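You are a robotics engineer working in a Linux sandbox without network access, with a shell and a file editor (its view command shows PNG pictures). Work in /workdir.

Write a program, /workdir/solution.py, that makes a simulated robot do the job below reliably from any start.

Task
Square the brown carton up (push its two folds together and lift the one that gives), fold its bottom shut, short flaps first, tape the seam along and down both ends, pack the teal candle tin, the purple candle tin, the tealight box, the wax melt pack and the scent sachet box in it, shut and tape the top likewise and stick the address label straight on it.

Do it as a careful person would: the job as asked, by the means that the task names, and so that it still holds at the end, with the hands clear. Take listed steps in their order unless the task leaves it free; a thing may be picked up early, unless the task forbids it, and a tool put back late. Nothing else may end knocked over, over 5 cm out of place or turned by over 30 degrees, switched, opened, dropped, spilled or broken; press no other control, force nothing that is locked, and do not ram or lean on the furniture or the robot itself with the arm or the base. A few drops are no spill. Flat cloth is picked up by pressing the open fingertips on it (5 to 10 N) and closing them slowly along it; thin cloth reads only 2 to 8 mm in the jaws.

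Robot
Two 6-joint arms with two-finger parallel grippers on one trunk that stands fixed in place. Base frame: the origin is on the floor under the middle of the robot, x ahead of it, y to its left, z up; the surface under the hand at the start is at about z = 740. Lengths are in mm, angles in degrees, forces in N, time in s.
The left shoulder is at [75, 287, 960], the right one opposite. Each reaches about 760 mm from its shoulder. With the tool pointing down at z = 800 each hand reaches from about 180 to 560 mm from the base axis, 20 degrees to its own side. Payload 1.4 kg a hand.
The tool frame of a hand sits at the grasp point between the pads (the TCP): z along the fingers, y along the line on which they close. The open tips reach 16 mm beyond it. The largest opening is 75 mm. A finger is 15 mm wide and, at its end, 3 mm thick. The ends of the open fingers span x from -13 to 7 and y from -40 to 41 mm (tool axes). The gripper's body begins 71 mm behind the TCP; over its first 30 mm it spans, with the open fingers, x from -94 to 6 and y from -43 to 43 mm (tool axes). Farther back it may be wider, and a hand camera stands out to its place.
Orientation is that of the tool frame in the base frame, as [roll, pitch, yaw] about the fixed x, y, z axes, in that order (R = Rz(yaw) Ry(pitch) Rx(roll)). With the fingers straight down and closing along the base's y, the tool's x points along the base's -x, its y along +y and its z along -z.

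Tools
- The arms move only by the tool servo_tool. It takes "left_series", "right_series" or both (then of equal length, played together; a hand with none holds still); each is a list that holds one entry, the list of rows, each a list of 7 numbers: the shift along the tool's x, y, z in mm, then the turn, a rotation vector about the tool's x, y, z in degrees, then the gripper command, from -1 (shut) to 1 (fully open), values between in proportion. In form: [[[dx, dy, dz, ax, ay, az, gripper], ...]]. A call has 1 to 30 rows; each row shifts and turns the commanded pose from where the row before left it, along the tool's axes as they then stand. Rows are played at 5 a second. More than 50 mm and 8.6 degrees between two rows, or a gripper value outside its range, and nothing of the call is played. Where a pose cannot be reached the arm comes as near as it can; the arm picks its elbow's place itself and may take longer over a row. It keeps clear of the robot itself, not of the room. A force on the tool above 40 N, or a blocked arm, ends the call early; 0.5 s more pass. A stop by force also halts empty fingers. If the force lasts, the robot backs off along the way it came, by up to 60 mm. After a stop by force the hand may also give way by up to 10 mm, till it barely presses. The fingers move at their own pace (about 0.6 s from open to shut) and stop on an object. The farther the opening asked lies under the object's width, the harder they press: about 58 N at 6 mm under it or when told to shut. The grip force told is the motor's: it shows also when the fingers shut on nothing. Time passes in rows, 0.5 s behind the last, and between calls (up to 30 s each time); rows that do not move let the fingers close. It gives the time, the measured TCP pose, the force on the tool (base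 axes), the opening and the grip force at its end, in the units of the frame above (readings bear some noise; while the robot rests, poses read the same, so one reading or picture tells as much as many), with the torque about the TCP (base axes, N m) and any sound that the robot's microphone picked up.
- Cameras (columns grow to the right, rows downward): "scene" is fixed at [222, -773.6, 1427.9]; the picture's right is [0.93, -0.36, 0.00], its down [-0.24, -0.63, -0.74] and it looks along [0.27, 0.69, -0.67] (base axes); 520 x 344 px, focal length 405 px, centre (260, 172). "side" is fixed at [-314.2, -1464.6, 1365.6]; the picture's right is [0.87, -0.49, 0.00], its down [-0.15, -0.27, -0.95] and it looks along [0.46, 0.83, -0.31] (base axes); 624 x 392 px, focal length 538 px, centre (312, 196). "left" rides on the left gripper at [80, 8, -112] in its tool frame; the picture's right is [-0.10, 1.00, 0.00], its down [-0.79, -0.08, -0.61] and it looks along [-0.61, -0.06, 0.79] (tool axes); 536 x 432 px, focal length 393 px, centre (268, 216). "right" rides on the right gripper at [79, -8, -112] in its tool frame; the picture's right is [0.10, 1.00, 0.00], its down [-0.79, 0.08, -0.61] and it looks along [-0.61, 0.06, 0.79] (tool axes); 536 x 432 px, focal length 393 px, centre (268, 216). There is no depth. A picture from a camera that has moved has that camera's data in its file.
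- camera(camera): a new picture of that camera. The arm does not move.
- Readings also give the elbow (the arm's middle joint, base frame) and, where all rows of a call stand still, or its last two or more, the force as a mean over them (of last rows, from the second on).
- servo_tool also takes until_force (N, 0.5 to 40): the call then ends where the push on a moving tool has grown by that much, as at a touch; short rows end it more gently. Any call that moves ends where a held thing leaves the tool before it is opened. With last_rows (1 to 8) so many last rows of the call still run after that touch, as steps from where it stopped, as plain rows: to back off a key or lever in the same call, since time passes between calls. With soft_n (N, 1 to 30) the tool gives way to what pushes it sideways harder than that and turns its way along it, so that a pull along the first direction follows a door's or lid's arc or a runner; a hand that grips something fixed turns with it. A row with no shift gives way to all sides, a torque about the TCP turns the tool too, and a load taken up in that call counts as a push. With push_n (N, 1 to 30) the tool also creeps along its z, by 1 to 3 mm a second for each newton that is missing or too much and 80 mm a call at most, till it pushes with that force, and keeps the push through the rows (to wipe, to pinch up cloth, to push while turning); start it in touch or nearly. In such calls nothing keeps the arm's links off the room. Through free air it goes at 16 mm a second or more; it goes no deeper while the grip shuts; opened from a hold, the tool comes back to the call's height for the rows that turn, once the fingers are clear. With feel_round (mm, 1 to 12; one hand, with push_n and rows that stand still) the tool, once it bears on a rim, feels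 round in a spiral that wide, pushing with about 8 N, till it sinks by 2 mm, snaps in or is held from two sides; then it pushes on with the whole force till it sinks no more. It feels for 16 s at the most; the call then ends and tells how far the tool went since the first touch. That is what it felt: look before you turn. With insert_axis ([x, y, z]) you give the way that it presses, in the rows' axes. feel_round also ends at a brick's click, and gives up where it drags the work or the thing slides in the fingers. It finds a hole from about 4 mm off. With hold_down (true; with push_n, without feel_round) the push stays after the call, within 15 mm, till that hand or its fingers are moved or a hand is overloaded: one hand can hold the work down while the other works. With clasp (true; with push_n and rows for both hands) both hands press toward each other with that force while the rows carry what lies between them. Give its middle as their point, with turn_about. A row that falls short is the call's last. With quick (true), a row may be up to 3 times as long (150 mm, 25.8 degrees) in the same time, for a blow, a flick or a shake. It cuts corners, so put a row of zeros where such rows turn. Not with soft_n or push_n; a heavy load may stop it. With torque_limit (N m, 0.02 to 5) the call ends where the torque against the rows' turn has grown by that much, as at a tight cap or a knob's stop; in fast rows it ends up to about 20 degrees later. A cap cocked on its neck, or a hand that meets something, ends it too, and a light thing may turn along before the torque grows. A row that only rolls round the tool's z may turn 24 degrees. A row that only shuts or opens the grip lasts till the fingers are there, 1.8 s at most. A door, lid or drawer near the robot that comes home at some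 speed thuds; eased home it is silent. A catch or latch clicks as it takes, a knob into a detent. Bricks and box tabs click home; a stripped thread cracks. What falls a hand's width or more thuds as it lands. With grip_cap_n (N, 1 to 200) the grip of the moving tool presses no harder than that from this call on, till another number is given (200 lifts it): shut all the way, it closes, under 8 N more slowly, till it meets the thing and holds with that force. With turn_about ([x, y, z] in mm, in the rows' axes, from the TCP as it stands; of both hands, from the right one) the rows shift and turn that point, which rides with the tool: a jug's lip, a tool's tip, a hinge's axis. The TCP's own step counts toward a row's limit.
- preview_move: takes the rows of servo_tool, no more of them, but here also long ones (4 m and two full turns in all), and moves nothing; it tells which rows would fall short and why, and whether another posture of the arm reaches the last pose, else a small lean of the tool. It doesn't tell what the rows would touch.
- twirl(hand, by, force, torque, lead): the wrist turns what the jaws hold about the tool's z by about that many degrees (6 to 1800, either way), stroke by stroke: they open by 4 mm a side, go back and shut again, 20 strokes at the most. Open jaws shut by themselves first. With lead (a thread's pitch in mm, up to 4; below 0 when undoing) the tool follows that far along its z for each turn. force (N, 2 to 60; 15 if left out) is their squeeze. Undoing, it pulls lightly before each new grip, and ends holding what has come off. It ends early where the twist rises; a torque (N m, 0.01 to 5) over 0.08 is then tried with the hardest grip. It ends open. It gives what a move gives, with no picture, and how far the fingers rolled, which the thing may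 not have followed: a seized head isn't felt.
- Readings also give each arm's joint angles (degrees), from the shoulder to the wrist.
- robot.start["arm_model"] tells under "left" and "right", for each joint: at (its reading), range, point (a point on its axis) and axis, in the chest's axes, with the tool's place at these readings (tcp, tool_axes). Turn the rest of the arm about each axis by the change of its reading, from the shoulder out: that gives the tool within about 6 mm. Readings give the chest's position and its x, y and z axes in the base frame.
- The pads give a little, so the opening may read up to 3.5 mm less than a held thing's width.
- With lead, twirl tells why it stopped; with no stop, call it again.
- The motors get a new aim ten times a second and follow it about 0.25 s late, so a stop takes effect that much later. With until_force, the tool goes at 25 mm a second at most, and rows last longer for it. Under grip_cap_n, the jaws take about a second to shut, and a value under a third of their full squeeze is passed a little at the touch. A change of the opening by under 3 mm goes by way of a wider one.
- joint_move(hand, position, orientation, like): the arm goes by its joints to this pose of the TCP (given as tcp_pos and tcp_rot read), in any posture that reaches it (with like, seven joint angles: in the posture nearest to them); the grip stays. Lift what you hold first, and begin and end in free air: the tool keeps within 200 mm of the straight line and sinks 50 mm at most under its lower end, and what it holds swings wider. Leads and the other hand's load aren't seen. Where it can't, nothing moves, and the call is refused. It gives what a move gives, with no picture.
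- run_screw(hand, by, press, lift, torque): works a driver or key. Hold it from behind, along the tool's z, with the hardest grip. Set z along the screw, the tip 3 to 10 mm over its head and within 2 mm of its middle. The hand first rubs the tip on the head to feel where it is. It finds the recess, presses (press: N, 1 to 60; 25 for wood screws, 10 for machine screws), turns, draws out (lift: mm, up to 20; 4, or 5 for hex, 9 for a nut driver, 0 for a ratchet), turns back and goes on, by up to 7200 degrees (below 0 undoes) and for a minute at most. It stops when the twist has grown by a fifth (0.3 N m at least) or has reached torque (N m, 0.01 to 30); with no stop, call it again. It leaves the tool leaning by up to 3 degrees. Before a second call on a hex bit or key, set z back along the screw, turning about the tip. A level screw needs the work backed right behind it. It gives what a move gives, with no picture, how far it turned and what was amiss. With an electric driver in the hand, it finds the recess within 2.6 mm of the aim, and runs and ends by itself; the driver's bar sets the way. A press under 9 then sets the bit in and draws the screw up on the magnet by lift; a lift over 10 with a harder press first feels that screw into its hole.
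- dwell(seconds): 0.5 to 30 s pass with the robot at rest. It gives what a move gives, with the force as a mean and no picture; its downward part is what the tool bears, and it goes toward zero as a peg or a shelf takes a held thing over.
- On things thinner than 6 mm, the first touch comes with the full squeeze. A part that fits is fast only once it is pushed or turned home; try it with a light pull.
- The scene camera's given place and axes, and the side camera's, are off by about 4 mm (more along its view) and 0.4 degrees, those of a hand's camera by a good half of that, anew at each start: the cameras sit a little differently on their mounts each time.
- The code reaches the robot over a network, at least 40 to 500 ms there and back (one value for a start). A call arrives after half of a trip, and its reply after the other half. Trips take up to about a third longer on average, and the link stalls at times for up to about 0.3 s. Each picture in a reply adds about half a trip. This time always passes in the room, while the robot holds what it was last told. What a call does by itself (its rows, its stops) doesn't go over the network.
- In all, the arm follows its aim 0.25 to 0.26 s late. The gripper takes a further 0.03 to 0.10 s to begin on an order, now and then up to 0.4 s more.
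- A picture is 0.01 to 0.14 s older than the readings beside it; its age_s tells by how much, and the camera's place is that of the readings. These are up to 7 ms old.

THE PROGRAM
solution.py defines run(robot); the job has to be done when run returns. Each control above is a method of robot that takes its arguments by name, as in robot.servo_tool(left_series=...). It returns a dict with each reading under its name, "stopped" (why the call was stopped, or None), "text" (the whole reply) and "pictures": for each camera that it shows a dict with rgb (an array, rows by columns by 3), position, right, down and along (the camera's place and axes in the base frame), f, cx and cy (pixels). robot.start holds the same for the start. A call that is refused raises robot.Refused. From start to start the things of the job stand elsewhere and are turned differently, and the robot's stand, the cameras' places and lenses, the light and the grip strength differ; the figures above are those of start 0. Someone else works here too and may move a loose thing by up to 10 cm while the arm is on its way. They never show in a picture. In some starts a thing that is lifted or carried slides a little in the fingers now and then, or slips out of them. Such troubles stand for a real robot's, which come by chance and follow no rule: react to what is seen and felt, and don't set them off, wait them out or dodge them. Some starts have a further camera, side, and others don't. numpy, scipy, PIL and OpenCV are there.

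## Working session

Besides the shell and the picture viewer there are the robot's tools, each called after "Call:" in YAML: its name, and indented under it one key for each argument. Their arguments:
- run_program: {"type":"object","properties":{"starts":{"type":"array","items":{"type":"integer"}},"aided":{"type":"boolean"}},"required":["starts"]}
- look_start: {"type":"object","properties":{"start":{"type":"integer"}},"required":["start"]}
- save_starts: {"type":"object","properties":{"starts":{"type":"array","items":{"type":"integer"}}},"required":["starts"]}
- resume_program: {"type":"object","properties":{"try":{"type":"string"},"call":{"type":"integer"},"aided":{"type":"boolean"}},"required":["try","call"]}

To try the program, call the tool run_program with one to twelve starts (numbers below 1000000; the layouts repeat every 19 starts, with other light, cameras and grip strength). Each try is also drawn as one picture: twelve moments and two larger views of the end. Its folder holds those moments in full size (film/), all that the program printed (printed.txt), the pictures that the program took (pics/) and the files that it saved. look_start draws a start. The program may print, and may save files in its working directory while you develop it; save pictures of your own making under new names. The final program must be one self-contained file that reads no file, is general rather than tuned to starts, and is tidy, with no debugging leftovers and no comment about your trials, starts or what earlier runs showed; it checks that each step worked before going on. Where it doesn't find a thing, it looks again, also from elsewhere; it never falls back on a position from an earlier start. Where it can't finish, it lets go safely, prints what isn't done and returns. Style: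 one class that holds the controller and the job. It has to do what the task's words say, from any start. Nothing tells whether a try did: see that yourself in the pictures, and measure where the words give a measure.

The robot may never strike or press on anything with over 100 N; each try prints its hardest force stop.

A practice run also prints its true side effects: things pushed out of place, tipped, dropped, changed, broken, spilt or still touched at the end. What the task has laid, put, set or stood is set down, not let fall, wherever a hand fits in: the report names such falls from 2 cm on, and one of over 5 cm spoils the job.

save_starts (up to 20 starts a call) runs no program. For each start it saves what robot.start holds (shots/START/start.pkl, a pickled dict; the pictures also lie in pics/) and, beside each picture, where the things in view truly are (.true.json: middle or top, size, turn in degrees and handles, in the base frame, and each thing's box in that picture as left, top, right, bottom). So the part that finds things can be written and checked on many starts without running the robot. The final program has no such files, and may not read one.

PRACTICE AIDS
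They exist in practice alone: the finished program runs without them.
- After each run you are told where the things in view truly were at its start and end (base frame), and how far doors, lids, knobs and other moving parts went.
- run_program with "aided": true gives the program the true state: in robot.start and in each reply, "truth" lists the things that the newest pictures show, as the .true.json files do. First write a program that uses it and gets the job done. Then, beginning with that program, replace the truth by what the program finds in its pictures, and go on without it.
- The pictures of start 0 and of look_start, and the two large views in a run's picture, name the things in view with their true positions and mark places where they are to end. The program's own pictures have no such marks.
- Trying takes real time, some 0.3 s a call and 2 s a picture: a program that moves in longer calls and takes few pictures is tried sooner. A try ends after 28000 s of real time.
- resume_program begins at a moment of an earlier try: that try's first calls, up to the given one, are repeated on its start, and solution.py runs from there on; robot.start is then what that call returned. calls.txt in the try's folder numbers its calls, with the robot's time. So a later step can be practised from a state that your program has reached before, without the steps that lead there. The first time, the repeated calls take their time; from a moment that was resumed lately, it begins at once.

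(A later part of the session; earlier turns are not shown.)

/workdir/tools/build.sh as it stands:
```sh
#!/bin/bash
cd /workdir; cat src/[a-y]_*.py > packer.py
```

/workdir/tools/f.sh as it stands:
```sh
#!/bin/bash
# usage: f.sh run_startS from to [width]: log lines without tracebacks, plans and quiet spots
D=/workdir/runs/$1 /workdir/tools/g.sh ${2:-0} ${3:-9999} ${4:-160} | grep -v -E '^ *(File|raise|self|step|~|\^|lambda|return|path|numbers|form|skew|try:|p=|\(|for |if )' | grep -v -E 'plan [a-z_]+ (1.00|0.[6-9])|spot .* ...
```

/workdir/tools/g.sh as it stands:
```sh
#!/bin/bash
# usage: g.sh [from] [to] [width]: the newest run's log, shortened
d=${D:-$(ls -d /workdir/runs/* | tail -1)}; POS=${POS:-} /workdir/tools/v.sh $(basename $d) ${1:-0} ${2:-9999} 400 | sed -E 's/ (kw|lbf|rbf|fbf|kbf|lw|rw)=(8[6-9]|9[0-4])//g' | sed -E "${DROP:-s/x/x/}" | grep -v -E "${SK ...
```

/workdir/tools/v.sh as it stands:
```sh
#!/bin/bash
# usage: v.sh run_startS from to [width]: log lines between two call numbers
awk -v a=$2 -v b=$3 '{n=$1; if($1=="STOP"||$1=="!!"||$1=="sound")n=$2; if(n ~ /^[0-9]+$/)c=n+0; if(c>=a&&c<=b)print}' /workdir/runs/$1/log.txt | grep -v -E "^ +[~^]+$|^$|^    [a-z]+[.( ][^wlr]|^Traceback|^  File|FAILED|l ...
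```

```bash
cd /workdir; dmesg 2>/dev/null | grep -i -E 'oom|killed' | tail -4; tools/g.sh 2>/dev/null | head -1; sed -n '/##### shut/,$p' runs/102_start6/log.txt | head -24 | cut -c1-200; echo; sed -n '/##### shut/,$p' runs/102_start13/log.txt | head -14 | cut -c1-200; grep -n 'tape gun' runs/102_start13/log.txt | head -3; cat tools/mont.py; ls runs/102_start13/v2[12]*
```

```text
33 edge 492.03711214699666 0.068 0.002 C(474 -159 742)y-96t0
##### shut call 196 t 388.3 wall ser:15/56/24s cam:1/0/1s dwe:1/40/9s cpu 0s
196 plan handling 1.00 [-42.   0.   5.] 0.1s
196 plan handling 1.00 [-42.   0.   5.] 0.1s
199 spot tape gun (474 -515 -6) moved (-0 1 -0) 1.00 0.51 err (1 -2 1)
  STOP 202 stopped in row 1 (right hand): the force on the tool changed by as much as was asked; the commanded pose now lies on the row's line, as far along as the tool got
208 spot tape gun (476 -517 -6) moved (2 -2 0) 0.97 1.19 err (2 -4 1)
208 plan handling 1.00 [-42.   0.   5.] 0.1s
208 plan handling 1.00 [-42.   0.   5.] 0.1s
210 spot tape gun (475 -514 -7) moved (-1 3 -0) 1.00 0.48 err (1 -1 0)
  STOP 213 stopped in row 1 (right hand): the force on the tool changed by as much as was asked; the commanded pose now lies on the row's line, as far along as the tool got
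219 spot tape gun (476 -517 -6) moved (1 -3 0) 0.98 1.22 err (2 -4 1)
219 plan handling 1.00 [-42.   0.   5.] 0.1s
219 plan handling 1.00 [-42.   0.   5.] 0.1s
221 spot tape gun (475 -515 -7) moved (-0 2 -0) 1.00 0.48 err (1 -2 0)
  STOP 225 stopped in row 1 (right hand): the force on the tool changed by as much as was asked; the commanded pose now lies on the row's line, as far along as the tool got
231 spot tape gun (476 -517 -6) moved (0 -2 0) 0.98 1.21 err (2 -4 1)
231 plan handling 1.00 [-42.   0.   5.] 0.1s
231 plan handling 1.00 [-42.   0.   5.] 0.1s
233 spot tape gun (475 -514 -7) moved (-1 2 -0) 1.00 0.49 err (1 -1 0)
  STOP 236 stopped in row 1 (right hand): the force on the tool changed by as much as was asked; the commanded pose now lies on the row's line, as far along as the tool got
242 spot tape gun (476 -516 -6) moved (1 -2 0) 0.99 1.23 err (2 -3 1)
242 plan handling 1.00 [-42.   0.   5.] 0.1s
242 plan handling 1.00 [-42.   0.   5.] 0.1s
244 spot tape gun (475 -515 -6) moved (-1 2 -0) 1.00 0.49 err (1 -2 1)

##### shut call 216 t 412.6 wall ser:16/66/23s cam:1/0/1s dwe:1/40/6s cpu 0s
216 plan handling 1.00 [-43.  -0.  10.] 0.1s
216 plan handling 1.00 [-44.   0.  11.] 0.1s
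219 spot tape gun (494 -591 -16) moved (1 2 -0) 0.69 0.48 err (-14 1 -11)
227 spot tape gun (496 -591 -18) moved (2 0 -2) 0.37 1.74 err (-12 1 -13)
227 plan handling 1.00 [-45.   0.  10.] 0.1s
227 plan handling 1.00 [-44.   0.  10.] 0.1s
229 spot tape gun (494 -591 -17) moved (-2 0 1) 0.68 0.50 err (-14 1 -12)
239 spot tape gun (496 -591 -18) moved (2 -0 -1) 0.38 1.74 err (-12 1 -13)
239 plan handling 1.00 [-41.   0.  11.] 0.1s
239 plan handling 1.00 [-44.   0.  10.] 0.1s
241 spot tape gun (494 -591 -17) moved (-2 0 0) 0.71 0.49 err (-14 1 -12)
249 spot tape gun (496 -591 -18) moved (2 -0 -1) 0.37 1.74 err (-12 1 -13)
249 plan handling 1.00 [-43.  -0.  10.] 0.1s
52:219 spot tape gun (494 -591 -16) moved (1 2 -0) 0.69 0.48 err (-14 1 -11)
53:227 spot tape gun (496 -591 -18) moved (2 0 -2) 0.37 1.74 err (-12 1 -13)
56:229 spot tape gun (494 -591 -17) moved (-2 0 1) 0.68 0.50 err (-14 1 -12)
import sys, cv2, numpy as np
def mont(paths, out, cols=3, scale=1.0, labels=None):
    ims=[cv2.imread(p) if isinstance(p,str) else p for p in paths]
    ims=[cv2.resize(i,None,fx=scale,fy=scale,interpolation=cv2.INTER_CUBIC if scale>1 else cv2.INTER_AREA) for i in ims]
    h=max(i.shape[0] for i in ims); w=max(i.shape[1] for i in ims)
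    rows=(len(ims)+cols-1)//cols
    M=np.zeros((rows*h,cols*w,3),np.uint8)
    for k,i in enumerate(ims):
        r,c=divmod(k,cols)
        M[r*h:r*h+i.shape[0],c*w:c*w+i.shape[1]]=i
        lab=labels[k] if labels else (paths[k].split('/')[-1] if isinstance(paths[k],str) else str(k))
        cv2.putText(M,lab,(c*w+3,r*h+14),cv2.FONT_HERSHEY_SIMPLEX,0.45,(0,255,255),1)
    cv2.imwrite(out,M)
if __name__=='__main__':
    mont(sys.argv[4:],sys.argv[1],int(sys.argv[2]),float(sys.argv[3]))
runs/102_start13/v219_right.jpg
runs/102_start13/v225_right.jpg
runs/102_start13/v227_scene.jpg
runs/102_start13/v229_right.jpg
```

```bash
cd /workdir; cat src/a_sight.py; sed -n 1,110p src/a_head.py
```

```text
def prism(length, width, low, high, middle=(0, 0)):
    """The corners of an upright box."""
    return np.array([[middle[0] + x * length / 2, middle[1] + y * width / 2, z]
                     for x in (-1, 1) for y in (-1, 1) for z in (low, high)])


def drum(radius, low, high, middle=(0, 0)):
    """Points round the two rims of an upright cylinder."""
    return np.array([[middle[0] + radius * cos(angle), middle[1] + radius * sin(angle), z]
                     for angle in range(0, 360, 15) for z in (low, high)])


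def carton(across, top, long, skew):
    """The corners of the squared carton, with its ends skew and the long flaps, or far and near one, folded in."""
    flaps = [prism(2 * HALF_LONG, 0, top, top + FLAP * cos(angle), (0, side * (across / 2 - FLAP * sin(angle))))[1::4]
             for side, angle in zip((1, -1), np.broadcast_to(long, 2))]
    corners = np.vstack([prism(2 * HALF_LONG, across, 0, top), *flaps])
    shear, axis = np.eye(3), 2 if top == TUBE[1] else 1
    shear[axis, [0, axis]] = sin(skew), cos(skew)
    return corners @ shear


def placed(parts, place):
    """The parts of a thing that stands on the table at place: x, y and yaw."""
    return [part @ rz(place[2]).T + vec(place[0], place[1], TABLE) for part in parts]


def corrected(pose, error):
    """A pose turned and shifted in its own axes."""
    return pose[0] + pose[1] @ error[3:], pose[1] @ Rotation.from_rotvec(error[:3], degrees=True).as_matrix()


def true_pose(hand, pose, error):
    """Where a tool truly is that reads this pose, given the errors of its six joints and of its mount."""
    joints = inverse(hand, pose)
    return corrected(forward(hand, joints + error[:6])[0], error[6:]) if slack(joints) > -90 else pose


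def read_pose(hand, pose, error):
    """What a tool reads that truly has this pose."""
    joints = inverse(hand, corrected(pose, -error[6:]))
    return forward(hand, joints - error[:6])[0] if slack(joints) > -90 else pose


def true_camera(view, error):
    """The pose of a view's camera, given the error of its arm or of its mount."""
    if view.name not in HANDS:
        return corrected(view.stated, error)
    pos, rot = true_pose(view.name, view.tool, error)
    change = rot @ view.tool[1].T
    return pos + change @ (view.stated[0] - view.tool[0]), change @ view.stated[1]


def project(view, spots):
    """Where points show in a view, as columns and rows."""
    local = (spots - view.camera[0]) @ view.camera[1]
    return view.centre + view.focus * local[..., :2] / np.maximum(local[..., 2:], 10.0)


def cast(view, pixels, height):
    """Where the rays of these pixels come to a height."""
    pos, rot = view.camera
    rays = np.concatenate([(pixels - view.centre) / view.focus, np.ones(pixels.shape[:-1] + (1,))], -1) @ rot.T
    return pos + rays * (height - pos[2]) / np.minimum(rays[..., 2:], -1e-3)


def sample(view, image, spots):
    """The values of an image at points of the room; nan where they are hidden or out of view."""
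    columns, rows = np.moveaxis(np.round(project(view, spots)).astype(int), -1, 0)
    inside = (columns >= 0) & (columns < image.shape[1]) & (rows >= 0) & (rows < image.shape[0])
    columns, rows = columns * inside, rows * inside
    return np.where(inside & (view.clear[rows, columns] > 1), image[rows, columns], np.nan)


def brightening(views, lines, normals):
    """How much brighter the table is on one side of lines than on the other."""
    near, far = (np.array([sample(view, view.hsv[..., 2], lines + side * normals) for view in views])
                 for side in (1, -1))
    seen = np.isfinite(near + far)
    rise = np.where(seen, np.clip((near - far) / (near + far + 0.1), -0.12, 0.12), 0)
    return rise.sum((0, -1)) / (seen.sum((0, -1)) + 20)


def coloured(view, colour):
    """The mask of the pixels that have one of the COLOURS."""
    (first, last), (pale, strong), (dark, bright) = COLOURS[colour]
    hue, saturation, value = np.moveaxis(view.hsv, -1, 0)
    return (((hue - first) % 360 <= last - first) & (saturation >= pale) & (saturation <= strong)
            & (value >= dark) & (value <= bright))


def contours_of(mask):
    return sorted(cv2.findContours(mask, cv2.RETR_EXTERNAL, cv2.CHAIN_APPROX_NONE)[0], key=len)[::-1]


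def mend(mask):
    """Joins the pieces that a label and glare leave of a round thing."""
    pieces = [contour[:, 0] for contour in contours_of(mask)[:12] if len(contour) > 8]
    for piece in pieces:
        centre, radius = cv2.minEnclosingCircle(piece)
        near = [other for other in pieces if np.linalg.norm(other - centre, axis=1).min() < 1.2 * radius
                and len(other) > len(piece) / 8]
        cv2.fillConvexPoly(mask, cv2.convexHull(np.vstack(near + [piece])), 1)


def patches(view, colour):
    """A colour's mask without holes, and its patches' outlines but for the stretches that are hidden."""
    if colour not in view.patches:
        mask = np.uint8(coloured(view, colour) & (view.clear > 0))
        mask = cv2.morphologyEx(mask, cv2.MORPH_OPEN, np.ones((2, 2)), anchor=(0, 0))
        mask = cv2.morphologyEx(np.roll(mask, (1, 1), (0, 1)), cv2.MORPH_CLOSE, np.ones((3, 3)))
        if colour in GLOSSY:
            mend(mask)
        contours = contours_of(mask)
        cv2.drawContours(mask, contours, -1, 1, cv2.FILLED)
        outlines = [spots[view.clear[spots[:, 1], spots[:, 0]] > 3] for spots in (c[:, 0] for c in contours)]
        view.patches[colour] = mask, [spots[::len(spots) // 150 + 1] for spots in outlines if len(spots) > 12]
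    return view.patches[colour]


def outside(pixels, spots):
    """How far pixels lie outside the convex hull of points; below 0 within it."""
    corners = spots[cv2.convexHull(np.float32(spots), returnPoints=False)[:, 0]]
    edges = np.roll(corners, -1, 0) - corners
    normals = edges[:, ::-1] * (1, -1) / (np.linalg.norm(edges, axis=1)[:, None] + 1e-9)
    return (pixels @ normals.T - (corners * normals).sum(1)).max(1)


def misfit(view, pixels, parts):
    """How far the pixels of a patch's rim lie from the outline of a thing made of convex parts."""
    return np.min([outside(pixels, project(view, part)) for part in parts], 0) + 1.0


def magnification(view, parts):
    """Pixels to the mm."""
    return view.focus / max((parts[0].mean(0) - view.camera[0]) @ view.camera[1][:, 2], 60.0)


def rim(view, colour, parts, gate):
    """The pixels of a colour's outlines that lie within gate mm of a thing's outline."""
    pixels = np.vstack(patches(view, colour)[1] + [np.zeros((0, 2))])
    return pixels[np.abs(misfit(view, pixels, parts)) < gate * magnification(view, parts) + 1.5]


def refine(residuals, numbers, expected, spread, rounds):
    """The numbers that make the residuals (pixels) small but for strays, and keep near what is expected."""
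    numbers = np.array(numbers, float)
    for _ in range(rounds):
        errors = residuals(numbers)
        slopes = np.array([residuals(numbers + step) - errors for step in 0.02 * np.eye(len(numbers))]) / 0.02
        weights = 1 / (1 + (errors / (1 + 2 * np.median(np.abs(errors)) if len(errors) else 1)) ** 2)
        pull = 1 / np.broadcast_to(spread, len(numbers)) ** 2
        step = np.linalg.solve(slopes * weights @ slopes.T + np.diag(pull),
                               slopes * weights @ errors + pull * (numbers - expected))
        numbers -= step
        if np.abs(step).max() < 0.1:
            break
    return numbers


def fit(views, colour, shape, guess, gates=(30, 10, 4)):
    """The numbers, near a guess, for which shape gives the parts that match a colour's outlines."""
    numbers = guess
    for gate in gates:
        rims = [(view, rim(view, colour, shape(numbers), gate)) for view in views]

        def residuals(trial):
            parts = shape(trial)
            return np.concatenate([misfit(view, pixels, parts) for view, pixels in rims])

        numbers = refine(residuals, numbers, guess, 6.0, 5)
    return numbers


def match(views, colour, parts):
    """How well a thing agrees with a colour along its outline (1 at best), and the share of that which is seen."""
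    inner, outer, share = [], [], 0.0
    for view in views:
        size = magnification(view, parts)
        outlines = [project(view, part) for part in parts]
        ring = []
        for spots in outlines:
            corners = spots[cv2.convexHull(np.float32(spots), returnPoints=False)[:, 0]]
            closed = np.vstack([corners, corners[:1]])
            run = np.concatenate([[0], np.cumsum(np.linalg.norm(np.diff(closed, axis=0), axis=1))])
            stops = np.linspace(0, run[-1], 61)
            ring.append(np.stack([np.interp(stops, run, closed[:, k]) for k in (0, 1)], -1))
        middles = np.vstack([(spots[1:] + spots[:-1]) / 2 for spots in ring])
        steps = np.vstack([np.diff(spots, axis=0) for spots in ring])
        normals = steps[:, ::-1] * (1, -1) / (np.linalg.norm(steps, axis=1)[:, None] + 1e-9) * (1.5 + 3 * size)
        bare = np.min([outside(middles + normals, spots) for spots in outlines], 0) > 0
        columns, rows = np.round(np.stack([middles - normals, middles + normals])[:, bare]).astype(int).transpose(2, 0, 1)
        height, width = view.clear.shape
        columns, rows = np.clip(columns, 0, width - 1), np.clip(rows, 0, height - 1)
        seen = (view.clear[rows, columns] > 1).all(0)
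        within, without = patches(view, colour)[0][rows, columns][:, seen]
        inner += list(within)
        outer += list(without)
        share += seen.mean()
    return (np.mean(np.array(inner) > np.array(outer)) if inner else 0.0), share


def cover(view, colour, parts):
    """The share of a thing's inside that shows its colour; what is hidden counts half."""
    mask = patches(view, colour)[0]
    return np.mean([np.nan_to_num(sample(view, mask, (part + part.mean(0)) / 2), nan=0.5).mean() for part in parts])


def midst(pixels):
    return (pixels.min(0) + pixels.max(0)) / 2


def search(view, colour, parts):
    """The places at which a thing matches a patch of its colour in a view, each with a mark for the match."""
    found = []
    for pixels in patches(view, colour)[1][:6]:
        guesses = []
        for part in parts:
            middle = part.mean(0)
            spots = cast(view, pixels, TABLE + middle[2])
            centre = cast(view, midst(pixels), TABLE + middle[2])
            span = np.ptp(spots, axis=0).max() / np.ptp(part, axis=0).max()
            if 0.3 < span < 3.5 and 120 < centre[0] < 900 and -850 < centre[1] < 560:
                shifts = (-45, 0, 45) if np.ptp(part[:, 0]) > 200 else [0]
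                for yaw in range(-180, 180, 10) if len(parts) > 1 else range(-90, 90, 15) if len(part) < 24 else [0]:
                    place = vec(*(centre - rz(yaw) @ middle)[:2], yaw)
                    place += centre - cast(view, midst(project(view, placed([part], place)[0])), centre[2])
                    guesses += [place + (x, y, 0) for x in shifts for y in shifts]

        def cost(place):
            there = placed(parts, place)
            errors = np.abs(misfit(view, pixels, there)) / magnification(view, there)
            return np.minimum(errors, 30).mean() - 30 * cover(view, colour, there)

        if guesses:
            place = fit([view], colour, lambda place: placed(parts, place), min(guesses, key=cost), (30, 12, 5))
            agreed, share = match([view], colour, placed(parts, place))
            if agreed > 0.6 and share > 0.3:
                found.append((place, (agreed - 0.6) / 0.4 * share))
    return found


def consensus(views, colour, parts, behind):
    """The (view, place) finds of a thing that agree with each other, the most telling one first.

    What lies at a greater x than behind is no part of the job.
    """
    found = [(view, *find) for view in views for find in search(view, colour, parts) if find[0][0] < behind]
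    if not found:
        return []
    spots = np.array([place[:2] for _, place, _ in found])
    marks = vec(*[mark for *_, mark in found]) ** 2
    gaps = np.linalg.norm(spots[:, None] - spots, axis=-1)
    best = found[(marks * (1 + 3 * np.exp(-(gaps / 45) ** 2) @ marks)).argmax()][1]
    period = 360 if len(parts) > 1 else 180 if len(parts[0]) < 24 else 1
    agreeing = {}
    for view, place, mark in sorted(found, key=lambda find: (find[1] is not best, -find[2])):
        if np.linalg.norm((place - best)[:2]) < 60 and abs(wrap(place[2] - best[2], period)) < 15:
            agreeing.setdefault(id(view), (view, place))
    return list(agreeing.values())


# Each thing's colour and its convex parts
TEAL, PURPLE, TEALIGHTS, WAX, SACHET = ('teal candle tin', 'purple candle tin', 'tealight box', 'wax melt pack',
                                        'scent sachet box')
CARTON, GUN, LABEL = 'carton', 'tape gun', 'label'
GOODS = (TEAL, PURPLE, TEALIGHTS, WAX, SACHET)
SHAPES = {TEAL: ('teal', [drum(26, 0, 38)]), PURPLE: ('purple', [drum(26, 0, 38)]),
          TEALIGHTS: ('yellow', [prism(82, 42, 0, 36)]), WAX: ('pink', [prism(90, 46, 0, 24)]),
          SACHET: ('green', [prism(60, 40, 0, 22)]), CARTON: ('brown', [prism(362, 250, 0, 9)]),
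          GUN: ('red', [drum(37, 50, 52, (35, 8)), prism(131, 21, 12, 41, (-91, -18))]),
          LABEL: ('white', [prism(102, 62, 74, 75)])}
# The goods, when they lie on another side
TIPPED = {**dict.fromkeys((TEAL, PURPLE), [[drum(26, -19, 19)[np.arange(48) % 6 < 2] @ rx(90) + 26 * UP]]),
          TEALIGHTS: [[prism(82, 36, 0, 42)], [prism(42, 36, 0, 82)]], WAX: [[prism(90, 24, 0, 46)]],
          SACHET: [[prism(60, 22, 0, 40)], [prism(40, 22, 0, 60)]]}
# The room that things take up, where that is more than their colour shows
BULK = {GUN: [prism(116, 116, 0, 58, (35, 8)), prism(131, 24, 0, 42, (-91, -18)), prism(110, 70, 0, 54, (112, -32))],
        LABEL: [prism(122, 120, 0, 75, (35, 0)), prism(100, 60, 72, 77)]}
LOOKOUTS = [('left', (330, 300)), ('left', (560, 300)), ('left', (700, 120)), ('right', (640, -80)),
            ('right', (330, -30)), ('right', (560, -620)), ('right', (350, -620)), ('right', (450, -300))]
# The goods' slots: along and across the carton, over the table, how far the hand leans there, and how far it slides
# them along at last. The tins go so far to the left that the right short flap can swing down past them.
SLOTS = {TEAL: (-32, 32, 8, 16, 0), PURPLE: (27, 32, 8, 16, -19), TEALIGHTS: (-46, -33, 8, -6, 0),
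         WAX: (45, -30, 8, -8, 0), SACHET: (-13, 28, 45, 6, 0)}


def packing_grip(name):
    """The pitch and the offset of the grip with which the hand gets one of the goods into its slot."""
    return -15, abs(SLOTS[name][0]) - 22
"""Squares a flat carton, shuts and tapes its bottom, packs it, shuts and tapes its top and labels it.

Lengths are in mm, angles in degrees and forces in N, in the robot's base frame.
A pose is a pair (position, rotation matrix).
"""
from types import SimpleNamespace

import cv2
import numpy as np
from scipy import ndimage
from scipy.spatial import cKDTree
from scipy.spatial.transform import Rotation

HANDS = ('left', 'right')
SIDE = {'left': 1, 'right': -1}
OTHER = {'left': 'right', 'right': 'left'}
TABLE = 740.0
UP = np.array([0.0, 0.0, 1.0])

# The arms
JOINT_LOW = np.array([-148, -88, 14, -88, 2, -118.0])
JOINT_HIGH = np.array([173, 118, 160, 88, 178, 118.0])
STIFFNESS = np.array([340, 370, 350, 17, 13, 10.0])      # N m / rad
LEVER = np.array([7, 7, 6, 4, 3, 2.0])                   # about how far a degree moves the hand
ARM_GAP, BODY_GAP = 12.0, 4.0                            # the arms come no nearer to each other and to the body
BODY = [((35, 0, 835), (125, 435, 25)), ((-50, 0, 1300), (30, 30, 450)),     # boxes: centre and half size
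        ((60, 300, 900), (45, 45, 50)), ((60, -300, 900), (45, 45, 50))]
ARM_SPREAD = [0.4, 0.8, 1.0, 2, 2, 3, 0.6, 0.6, 1.5, 2, 2, 2]     # how far joints and tool are apt to be off
SCENE_SPREAD = [0.4, 0.4, 0.4, 4, 4, 8]
FLANGE = np.array([[0, 0, 1.0], [0, 1, 0], [-1, 0, 0]])
DOWN = np.diag([-1.0, 1, -1])
TIP = 16.0                                               # fingertips beyond the TCP
OPEN = 75.0
CAMERA = np.array([80.0, 0, -112])                       # a hand's camera, in tool axes
SIGHT = np.array([-0.47, 0, 0.88])                       # and the line of sight that is freest of the fingers

# Balls that fill a hand, in tool axes: x, y, z, radius. A finger's y counts from its pad.
FINGER = np.array([[-3, 1, 11, 5], [-5, 2, 0, 6], [-6, 3, -14, 7], [-21, 2, -14, 6],
                   [-6, 6, -30, 9], [-27, 5, -30, 9], [-45, 4, -37, 6], [-7, 12, -53, 13],
                   [-33, 12, -53, 13], [-60, 11, -55, 11], [-85, 10, -60, 10.0]])
PALM = np.array([[x, y, -80, 12] for x in (-83, -57, -31, -6) for y in (-33, 0, 33)]
                + [[-44, 0, z, 30] for z in (-110, -140, -170)]
                + [[x, 0, -123, 7] for x in (10, 35, 60)] + [[92, 0, -120, 19.0]])
BEHIND = 42                                              # the last balls of a hull, behind the fingers' ends

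# How the left and the right hand may stand when their fingertips push: yaw, pitch and roll
STANCES = [(-110, -20, 90), (-25, 10, 60), (-60, -15, 50), (-90, 0, 110), (-25, 10, 60), (-50, 15, 60)]

# The carton: half its length and width between the creases, a wall's height and a flap's length
HALF_LONG, HALF_WIDE, WALL, FLAP, CARD = 106.8, 76.7, 101.0, 76.0, 3.0
# The angles through which its right wall is led to square it
OPENING = np.array([0, 0, 20, 30, 45, 60, 70, 80, 90, 100, 105, 112, 115, 125, 135, 145, 120, 100, 80.0])
# Its forms: the span across it, the height of its walls and how far the long flaps on top of them are folded
TUBE, UPENDED, SEALED = (253, 153, 90), (153, 177, 0), (153, 179, 90)
LYING, UPRIGHT = (180, 153, 90), (153, 104, 0)

# The tape gun, in its own axes (x from handle to nose, z off its side plate)
ROLLER = np.array([138, -52, 0.0])
GUN_GRIP = np.array([-42.0, -17, 0])
GUN_CENTRE = np.array([15.0, -5, 0])
GUN_HEIGHT = 29.0                                        # of its axes, when it lies on the table
GUN_WEIGHT = 3.5
GUN_BALLS = np.array([[*spot, z, 22.0] for z in (-8, 8) for spot in
                      ((73, 8), (54, 41), (16, 41), (-3, 8), (16, -25), (54, -25), (100, -25), (138, -45))]
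                     + [[x, -17, 0, 18] for x in (-45, -75, -105, -140)])
# The way of its roller once the tape holds the flaps: along the seam, over the creases, and the gun's lean
TAPING = np.array([(50, 14, 12), (0, 14, 35), (-45, 14, 58), (-85, 14, 68), (-125, 0, 68), (-120, -75, 68),
                   (-120, -75, 30)])

LABEL_HEIGHT = 75.0                                      # over the table, on its feeder

# Hue, saturation and brightness, where the table is grey with a brightness of 1
COLOURS = {'teal': ((160, 190), (0.28, 1), (0.15, 9)), 'purple': ((260, 325), (0.17, 1), (0.12, 9)),
           'yellow': ((35, 56), (0.42, 1), (0.25, 9)), 'pink': ((-18, 15), (0.14, 0.5), (0.45, 9)),
           'green': ((95, 152), (0.12, 0.6), (0.3, 9)), 'red': ((-10, 14), (0.36, 1), (0.2, 9)),
           'brown': ((21, 37), (0.26, 1), (0.2, 9)), 'tape': ((18, 35), (0.56, 1), (0.2, 9)),
           'white': ((0, 360), (0, 0.2), (1.2, 9)), 'black': ((0, 360), (0, 0.35), (0, 0.62))}
GLOSSY = ('teal', 'purple')


class Failed(Exception):
    """A step could not be done."""


class Slipped(Exception):
    """What a hand should hold is not in it."""


def turn(axis, angle):
    """Rotation matrices about the x (0), y (1) or z (2) axis."""
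    angle = np.radians(np.asarray(angle, float))
    i, j = (axis + 1) % 3, (axis + 2) % 3
    matrix = np.zeros(angle.shape + (3, 3))
    matrix[..., axis, axis] = 1
    matrix[..., i, i] = matrix[..., j, j] = np.cos(angle)
    matrix[..., j, i] = np.sin(angle)
    matrix[..., i, j] = -np.sin(angle)
    return matrix


def rx(angle):
    return turn(0, angle)


def ry(angle):
    return turn(1, angle)


def rz(angle):
    return turn(2, angle)
```

```bash
cd /workdir; python3 tools/mont.py view/a.png 2 1.0 runs/102_start13/v219_right.jpg runs/102_start13/v225_right.jpg runs/102_start13/v227_scene.jpg runs/102_start6/v199_right.jpg; grep -n '^20[0-3] ' runs/102_start6/calls.txt
```

```text
200:200 400.0 s servo_tool
201:201 401.1 s servo_tool
202:202 402.5 s servo_tool
203:203 403.5 s servo_tool
```

View /workdir/view/a.png

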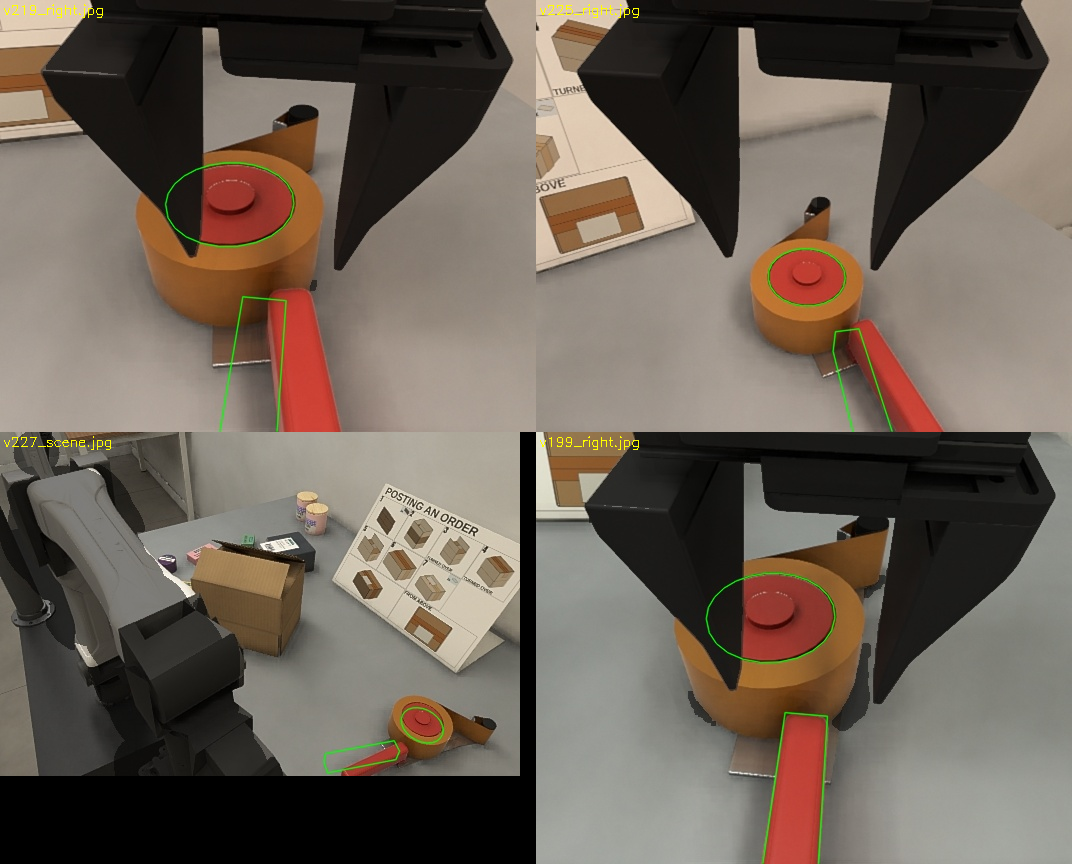

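```bash
cd /workdir; POS='s/x/x/' tools/f.sh 102_start16 234 440 230 | cut -c1-230 | head -90
```

```text
234 let go L(509 -3 1016)(-0 0 -1) R(330 -138 1018)(1 0 1) C(370 -144 866)y-54t90 fbf=50 kbf=53 lbf=99 rbf=95
##### shut call 234 t 488.7 wall ser:14/56/22s cam:1/0/1s dwe:1/40/7s cpu 0s
237 spot tape gun (631 -665 -11) moved (8 1 1) 1.00 0.57 err (25 3 2)
243 gun 21.9 R(580 -672 760)(-1 0 1) C(370 -144 866)y-54t90
 sound 252 thud, thud
286 trouble Traceback (most recent call last):
packer.Failed: the tape gun is not to be found
 C(370 -144 866)y-54t90
295 seam -1.5 -0.3 0.131 0.008 L(405 -56 921)(-0 0 19) C(374 -141 866)y-54t90 lbf=99 rbf=95
295 down L(405 -56 921)(-0 0 19) C(374 -141 866)y-54t90 lbf=99 rbf=95
 sound 300 thud, thud, thud, thud
330 trouble Traceback (most recent call last):
packer.Failed: the tape gun is not to be found
 
364 trouble Traceback (most recent call last):
packer.Failed: the tape gun is not to be found
During handling of the above exception, another exception occurred:
packer.Failed: the tape gun is not to be found
 
397 trouble Traceback (most recent call last):
packer.Failed: the carton is not to be found
 
431 trouble Traceback (most recent call last):
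packer.Failed: the tape gun is not to be found
 
```

View /workdir/runs/102_start16/film.png

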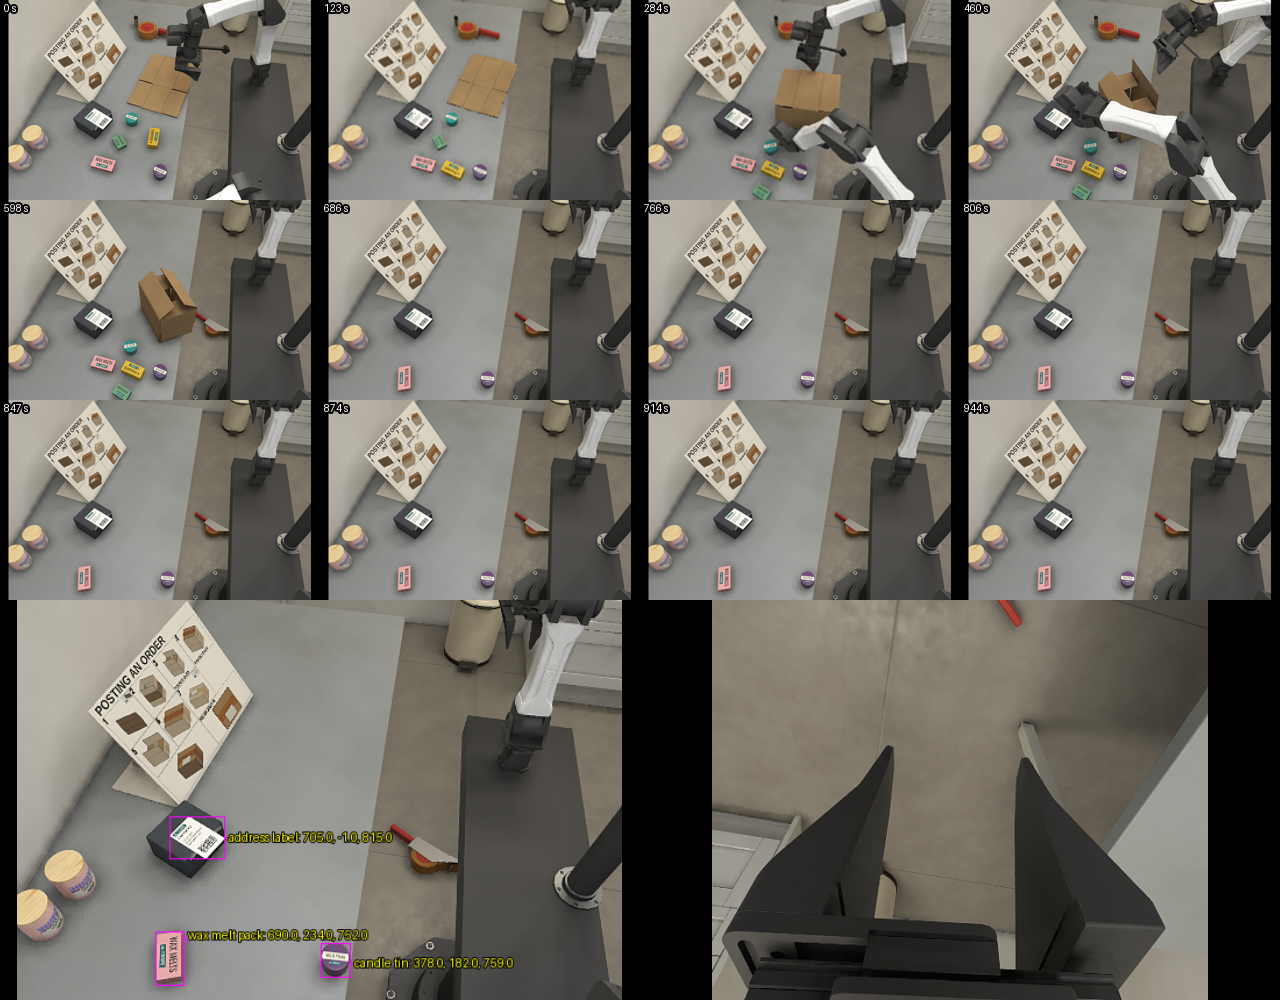

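```bash
cd /workdir; sed -n '/##### shut/,$p' runs/102_start16/log.txt | grep -v -E '^ +(File|raise|self|step|~|\^)' | head -50 | cut -c1-220; sed -n '235,256p;286,304p' runs/102_start16/calls.txt | tr '\n' ';'; grep layout runs/102_start16/log.txt | cut -c1-250; ls runs/102_start16/*.state | tr '\n' ' '
```

```text
##### shut call 234 t 488.7 wall ser:14/56/22s cam:1/0/1s dwe:1/40/7s cpu 0s
234 plan handling 1.00 [-58.  -0.  46.] 0.0s
234 plan handling 1.00 [-60.  -0.  45.] 0.0s
237 spot tape gun (631 -665 -11) moved (8 1 1) 1.00 0.57 err (25 3 2)
243 gun 21.9 R(580 -672 760)(-1 0 1) C(370 -144 866)y-54t90
  sound 252 thud, thud
253 spot tape gun FAILED
257 spot tape gun FAILED
261 spot tape gun FAILED
265 spot tape gun FAILED
269 spot tape gun FAILED
274 spot tape gun FAILED
278 spot tape gun FAILED
282 spot tape gun FAILED
286 spot tape gun FAILED
286 trouble Traceback (most recent call last):
    ('tape the bottom', lambda: self.seal(self.work)),
packer.Failed: the tape gun is not to be found
 C(370 -144 866)y-54t90
287 spot carton (438 -100 -53) moved (-2 -1 -0) 0.95 1.00 err ?
287 plan hold_flaps 1.00 [ 40. -60.] 0.1s
290 spot carton (438 -99 -53) moved (1 1 -0) 0.93 0.70 err (3 3 1)
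295 seam -1.5 -0.3 0.131 0.008 L(405 -56 921)(-0 0 19) C(374 -141 866)y-54t90 fbf=90 kbf=90 kw=93 lbf=99 lw=87 rbf=95 rw=87
295 down L(405 -56 921)(-0 0 19) C(374 -141 866)y-54t90 fbf=90 kbf=90 kw=93 lbf=99 lw=87 rbf=95 rw=87
295 plan handling 1.00 [-42. 180. -15.] 0.1s
297 spot tape gun FAILED
  sound 300 thud, thud, thud, thud
302 spot tape gun FAILED
306 spot tape gun FAILED
310 spot tape gun FAILED
314 spot tape gun FAILED
318 spot tape gun FAILED
322 spot tape gun FAILED
326 spot tape gun FAILED
330 spot tape gun FAILED
330 trouble Traceback (most recent call last):
packer.Failed: the tape gun is not to be found
 
335 spot tape gun FAILED
339 spot tape gun FAILED
343 spot tape gun FAILED
347 spot tape gun FAILED
352 spot tape gun FAILED
356 spot tape gun FAILED
360 spot tape gun FAILED
364 spot tape gun FAILED
364 trouble Traceback (most recent call last):
    try: return getattr(super(Aid,s),name)(*a,**k)
                               lambda: self.blocks['table'], 52, ['right'])
packer.Failed: the tape gun is not to be found
235 495.1 s servo_tool;236 499.9 s servo_tool;237 500.3 s camera;238 501.6 s servo_tool;239 502.7 s servo_tool;240 503.8 s servo_tool;241 505.1 s servo_tool;242 506.9 s servo_tool;243 508.6 s servo_tool;244 510.1 s servo_tool;245 513.8 s servo_tool;246 514.9 s servo_tool;247 516.0 s servo_tool;248 517.1 s servo_tool;249 518.8 s servo_tool;250 519.9 s servo_tool;251 521.1 s servo_tool;252 522.8 s servo_tool;253 523.2 s camera;254 526.8 s servo_tool;255 527.2 s camera;256 529.3 s servo_tool;286 597.7 s camera;287 598.3 s camera;288 605.5 s servo_tool;289 609.0 s servo_tool;290 609.4 s camera;291 610.7 s servo_tool;292 612.8 s servo_tool;293 614.1 s servo_tool;294 617.8 s servo_tool;295 618.2 s camera;296 621.9 s servo_tool;297 622.4 s camera;298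 626.6 s servo_tool;299 627.2 s camera;300 633.4 s servo_tool;301 635.4 s servo_tool;302 636.0 s camera;303 639.3 s servo_tool;304 639.8 s camera;33 layout 356.0 [ 435. -215.  -88.] [ 446.  -114.   -53.2] [ 437.5 -197.5  -63.9] [ 485.3 -305.6  -98.1] [708.5   1.  -22.7] [ 622.7 -665.7  -11.9] C(491 -235 742)y-99t0
runs/102_start16/carry@33.state runs/102_start16/carry@50.state runs/102_start16/carry@68.state runs/102_start16/drag@88.state runs/102_start16/far.state runs/102_start16/fold@178.state runs/102_start16/fold@198.state runs/102_start16/fold@221.state runs/102_start16/fold_long@195.state runs/102_start16/fold_long@218.state runs/102_start16/hold_flaps@287.state runs/102_start16/short.state runs/102_start16/shut.state runs/102_start16/square.state runs/102_start16/square@109.state runs/102_start16/stand_up@156.state runs/102_start16/survey.state runs/102_start16/take_gun@234.state runs/102_start16/take_gun@295.state runs/102_start16/take_gun@397.state runs/102_start16/tape@287.state runs/102_start16/upend.state 
```

```bash
cd /workdir; cat src/d_goods.py; cat tools/dry.py; cat tools/r.sh
```

```text
    # The goods

    def free_spot(self, hand, name, near):
        """The point nearest to another at which a hand can put a thing down outside the carton's zone, or None."""
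        radius = self.radius(name)
        spots = points(*np.meshgrid(np.arange(self.front + radius + 5, self.behind, 10),
                                    np.arange(-600, self.left_edge - radius - 5, 10)), TABLE + 15).reshape(-1, 3)
        reach = np.linalg.norm(spots[:, :2] - (60, 300 * SIDE[hand]), axis=1)
        room = clearance(spots[:, None], radius, self.obstacles(name, 'table'))
        able = (reach > 230) & (reach < 570) & (room > 8) & (self.zone.query(spots[:, :2])[0] > radius + 10)
        cost = np.linalg.norm(spots[:, :2] - near, axis=1) + 6 * np.maximum(30 - room, 0) + 3 * np.maximum(reach - 480, 0)
        return spots[able][cost[able].argmin(), :2] if able.any() else None

    def radius(self, name):
        return np.linalg.norm(self.shapes[name][1][0][:, :2], axis=1).max()

    def nearer(self, name):
        return 'left' if self.places[name][1] > 0 else 'right'

    def reach(self, name):
        """How far a thing lies from the nearer shoulder."""
        return np.hypot(self.places[name][0] - 60, abs(self.places[name][1]) - 300)

    def size(self, name):
        return np.ptp(self.shapes[name][1][0], axis=0)

    def gripping(self, name, base, rot, pitch, offset):
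        """The pose of a hand that holds one of the goods, which stands on this point and is turned like this."""
        tips = base + np.asarray(offset)[..., None] * rot[..., 0] + max(self.size(name)[2] - 24, 8) * rot[..., 2]
        return at_tip(tips, rot @ tool(0, pitch))

    def outline(self, name, *grip):
        """Balls at the corners of a held thing, in tool axes."""
        pos, rot = self.gripping(name, 0, np.eye(3), *grip)
        corners = self.shapes[name][1][0]
        corners = corners[::1 if len(corners) == 8 else 3]
        return np.column_stack([(corners - pos) @ rot, np.full(len(corners), 3)])

    def carrying(self, hand, name, goal=(), grip=None):
        """The maker of the paths, and its ranges, for taking one of the goods and putting it down at a goal.

        The goal has x, y and, if that matters, a yaw. The grip, if given, is a pitch and an offset.
        """
        length, width, _ = self.size(name)

        def make(pitch, offset, *yaws):
            poses = []
            for place, yaw in zip((self.places[name], goal), yaws):
                if length > width + 1 and len(place) > 2:
                    yaw = yaw - wrap(yaw - place[2], 180)
                pos, rot = self.gripping(name, points(*place[:2], TABLE + vec(70, 0)), rz(yaw), pitch, offset)
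                back = 55 * np.tan(np.radians(pitch)) * vec(not poses, 0)
                poses.append((pos - back[..., None] * rz(yaw)[..., 0], np.broadcast_to(rot, pos.shape + (3,))))
            return {hand: tuple(np.concatenate(parts, 1) for parts in zip(*poses))}

        play = max((length - width) / 2, 0.1)
        ranges = [(value - 0.1, value, value + 0.1) for value in grip] if grip else [(-45, 5, 52), (-play, 0, play)]
        towards = [heading(vec(*place[:2]) - (60, 300 * SIDE[hand])) for place in (self.places[name], goal) if len(place)]
        return make, ranges + [(toward - 150, toward, toward + 150) for toward in towards]

    def ease(self, hand, name, *purpose):
        """The mark for carrying one of the goods."""
        return self.plan(*self.carrying(hand, name, *purpose), self.obstacles('table', name),
                         self.blocks['table'], min(self.size(name)[1] + 24, OPEN))[1]

    def take(self, hand, name, *purpose):
        """Takes one of the goods and lifts it. Returns the path that was planned for carrying it."""
        width = self.size(name)[1]
        make, ranges = self.carrying(hand, name, *purpose)
        numbers = self.approach(name, make, ranges, lambda: self.obstacles('table', name),
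                                lambda: self.blocks['table'], min(width + 24, OPEN), [hand])
        path = spelled(make, numbers)[hand]
        self.settle(hand, shifted(path[1], 50 * UP))
        if self.move(hand, path[1], step=20, until_force=15):
            raise Slipped
        self.set_grip(hand, 0, rest=4, grip_cap_n=30)
        self.log('took', name, self.width(hand))
        if abs(self.width(hand) - width) > 7:
            raise Slipped
        self.held[hand] = self.outline(name, *numbers[:2])
        del self.blocks[name]
        self.taken = name, path[1]
        self.move(hand, shifted(path[1], 70 * UP), step=25)
        return path

    def put(self, hand, name, pose):
        """Lowers one of the goods till it stands, and opens the fingers a little."""
        if not self.move(hand, shifted(pose, 3 * UP), step=20, until_force=10):
            self.feel({hand: -3 * UP}, 6, 1.5)
        self.log('put', name, self.lag(hand))
        self.held[hand] = None
        self.set_grip(hand, self.size(name)[1] + 9)

    def lose(self, hand, name):
        """Takes note that one of the goods is not, or no longer, in a hand, and lifts the hand off it."""
        if self.held[hand] is not None:
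            self.note(name, vec(*self.tip(hand)[:2], self.places[name][2]))
        self.held[hand] = None
        self.set_grip(hand, min(max(self.size(name)[1], self.width(hand)) + 14, OPEN))
        if self.tip(hand)[2] < TABLE + 60:
            self.shift(hand, 70 * UP, step=25)

    def retrace(self, hand, name):
        """Finds one of the goods again. One that has fallen may lie on another of its sides."""
        if not self.spot(name, [self.look(hand)], 0.8):
            target = vec(*self.places[name][:2], TABLE)
            views = [self.peek(hand, target, 350, stance) for stance in ((0, 35, 0), (50, 10, 20))]
            self.park(hand)
            self.settle_shape(name, views + [self.look('scene')])
            if not self.spot(name, views):
                self.seek(name)

    def settle_shape(self, name, views):
        """Takes note of the side on which views show one of the goods to lie."""
        colour, parts = SHAPES[name]
        finds = []
        for bias, parts in zip((0.12, 0, 0), [parts] + TIPPED[name]):
            for _, place in consensus(views, colour, parts, self.behind)[:1]:
                place = fit(views, colour, lambda place: placed(parts, place), place, (18, 8, 4))
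                finds.append((match(views, colour, placed(parts, place))[0] + bias, parts, place))
        self.log('sides', [(round(find[0], 2), np.ptp(find[1][0], axis=0).round()) for find in finds])
        if finds:
            _, parts, place = max(finds, key=lambda find: find[0])
            self.shapes[name] = colour, parts
            self.note(name, place)

    def carry(self, hand, name, goal):
        """Takes one of the goods to a goal on the table."""
        try:
            _, grasp, _, down = self.take(hand, name, goal)
            self.settle_over(hand, down, 50)
            self.put(hand, name, down)
            self.note(name, vec(*goal[:2], self.places[name][2] + heading(down[1][:, 1]) - heading(grasp[1][:, 1])))
        except Slipped:
            pass
        self.lose(hand, name)
        self.retrace(hand, name)

    def settle_over(self, hand, pose, height):
        """Takes a hand through free air to exactly this high over a pose."""
        self.travel(hand, (pose[0] + height * UP, pose[1]), step=30)
        self.settle(hand, (pose[0] + height * UP, pose[1]))

    def set_aside(self, name, near):
        """Takes one of the goods to a free spot near a point, with the hand that has more room for it."""
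        choices = []
        for hand in HANDS:
            goal = self.free_spot(hand, name, near)
            if goal is not None:
                choices.append((min(self.ease(hand, name, goal), 0.5) - np.linalg.norm(goal - near) / 1000, hand, goal))
        if not choices:
            raise Failed(f'there is no free spot for the {name}')
        _, hand, goal = max(choices, key=lambda choice: choice[0])
        self.carry(hand, name, goal)
        self.park(hand)

    def clear_zone(self):
        """Takes the goods out of the zone in which the carton is made up."""
        for _ in range(10):
            gaps = {name: self.zone.query(self.places[name][:2])[0] - self.radius(name) for name in GOODS}
            name = min(gaps, key=gaps.get)
            if gaps[name] > 2:
                return
            self.set_aside(name, self.places[name][:2])
        raise Failed('the table could not be cleared for the carton')

    def stage(self, name, grip):
        """Puts one of the goods where the right hand can take it in the grip that packs."""
        def make(x, y, yaw):
            return {'right': self.gripping(name, points(x, y, TABLE + vec(70, 0)), rz(yaw), *grip)}

        nearest = max(self.front + 45, 250)
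        self.held['right'] = self.outline(name, *grip)
        goal, _ = self.plan(make, [(nearest, nearest + 10, 470), (-40, 50, 170), (-70, 140, 175)],
                            self.obstacles('table', name), self.blocks['table'], OPEN)
        self.held['right'] = None
        mark, _, hand = max((min(self.ease(hand, name, goal), 0.5), hand == self.nearer(name), hand) for hand in HANDS)
        if mark < 0 and self.reach(name) > 500:
            hand = self.nearer(name)
            self.draw_in(hand, name)
        else:
            self.carry(hand, name, goal)
        if hand == 'left':
            self.park(hand)

    def stowing(self, name):
        """The right hand's way down into the carton with one of the goods.

        The hand fits in only near the middle of the carton's length. It leans so that the fingers keep off the wall.
        """
        along, across, height, roll, slide = SLOTS[name]
        lifts = vec(200 - height, 150 - height, 95, 50, 20, 0)
        shares = np.interp(lifts, (50, lifts[0]), (0, 1))
        rots = rz(self.places[CARTON][2]) @ rx(roll + shares * (12 - roll)) @ rz(180 * (along > 0))
        bases = within(self.places[CARTON], along + slide * (lifts == 0), across + shares * (18 - across),
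                       height + lifts + self.size(name)[1] / 2 * sin(abs(roll)))
        return list(zip(*self.gripping(name, bases, rots, *packing_grip(name))))

    def stow(self, name):
        """Takes one of the goods and sets it down in its slot in the carton."""
        self.take('right', name, (), packing_grip(name))
        self.spot(CARTON, [self.look('scene')])
        self.settle_over('right', self.stowing(name)[0], 10)
        before = self.places[CARTON]
        self.spot(CARTON, [self.look('scene'), self.look('right')])
        if np.abs(self.places[CARTON] - before).max() < 20:
            self.note(CARTON, before)
        path = self.stowing(name)
        self.settle('right', path[0])
        try:
            self.move('right', *path[1:5], step=20)
            self.log('low', self.lag('right'))
            self.put('right', name, path[-1])
        except Slipped:
            self.held['right'] = None
        self.move('right', *[pose for pose in path[::-1] if pose[0][2] > self.pose('right')[0][2] - 15], step=20)

    def packed(self, name):
        """Tells whether one of the goods shows in the carton, from where the right hand is or from above."""
        spots = self.on_carton(*np.meshgrid(np.arange(-100, 101, 4), np.arange(-72, 73, 4)), 30 - self.top)
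        for look in (lambda: self.look('right'), lambda: self.peek('right', self.on_carton(0, 0, -70), 380, (30, -20, 0))):
            view = look()
            shown = 16 * np.nansum(sample(view, coloured(view, self.shapes[name][0]), spots))
            self.log('shown', name, shown)
            if shown > 500:
                return True
        return False

    def pack(self, name):
        """Gets one of the goods into the carton, by way of a better spot if the hand cannot take it where it is."""
        for _ in range(8):
            if self.ease('right', name, (), packing_grip(name)) < 0.5:
                self.stage(name, packing_grip(name))
                continue
            try:
                self.stow(name)
            except Slipped:
                self.lose('right', name)
            if self.packed(name):
                self.blocks.pop(name, None)
                return
            self.retrace('right', name)
        raise Failed(f'the {name} could not be packed')
"plans on a saved state with the kinematic stand-in"
import sys; sys.path.insert(0,'/workdir'); sys.path.insert(0,'/workdir/tools')
import aid,dev,builtins
from aid import *
from fake import Fake
aid.print=print=builtins.print
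class Dry(Aid):
        st=pickle.load(open('/workdir/runs/'+path+'.state','rb'))
        r=Fake(17,dict(st['command'])); Packer.__init__(s,r); s.__dict__.update(st); s.state=r.start; s.state['stopped']=None; r.s['stopped']=None
    def look(s,c): return None
    def spot(s,n,v,*a): return True
    def log(s,*a): pass
    def cam(s,c): pass
    def feel(s,steps,count,give): return {h:s.tip(h)+(17 if np.abs(steps[h][2])<1 else 9)*steps[h]/np.linalg.norm(steps[h]) for h in steps}
#!/bin/bash
# usage: r.sh 'python body using p, first'
cd /workdir; tools/build.sh
{ echo "import sys; sys.path.insert(0,'/workdir')
from aid import *
@main
def run(robot):
    p,first=auto(robot); GOODSLOG[0]=1"; echo "$1" | sed 's/^/    /'; } > solution.py
```

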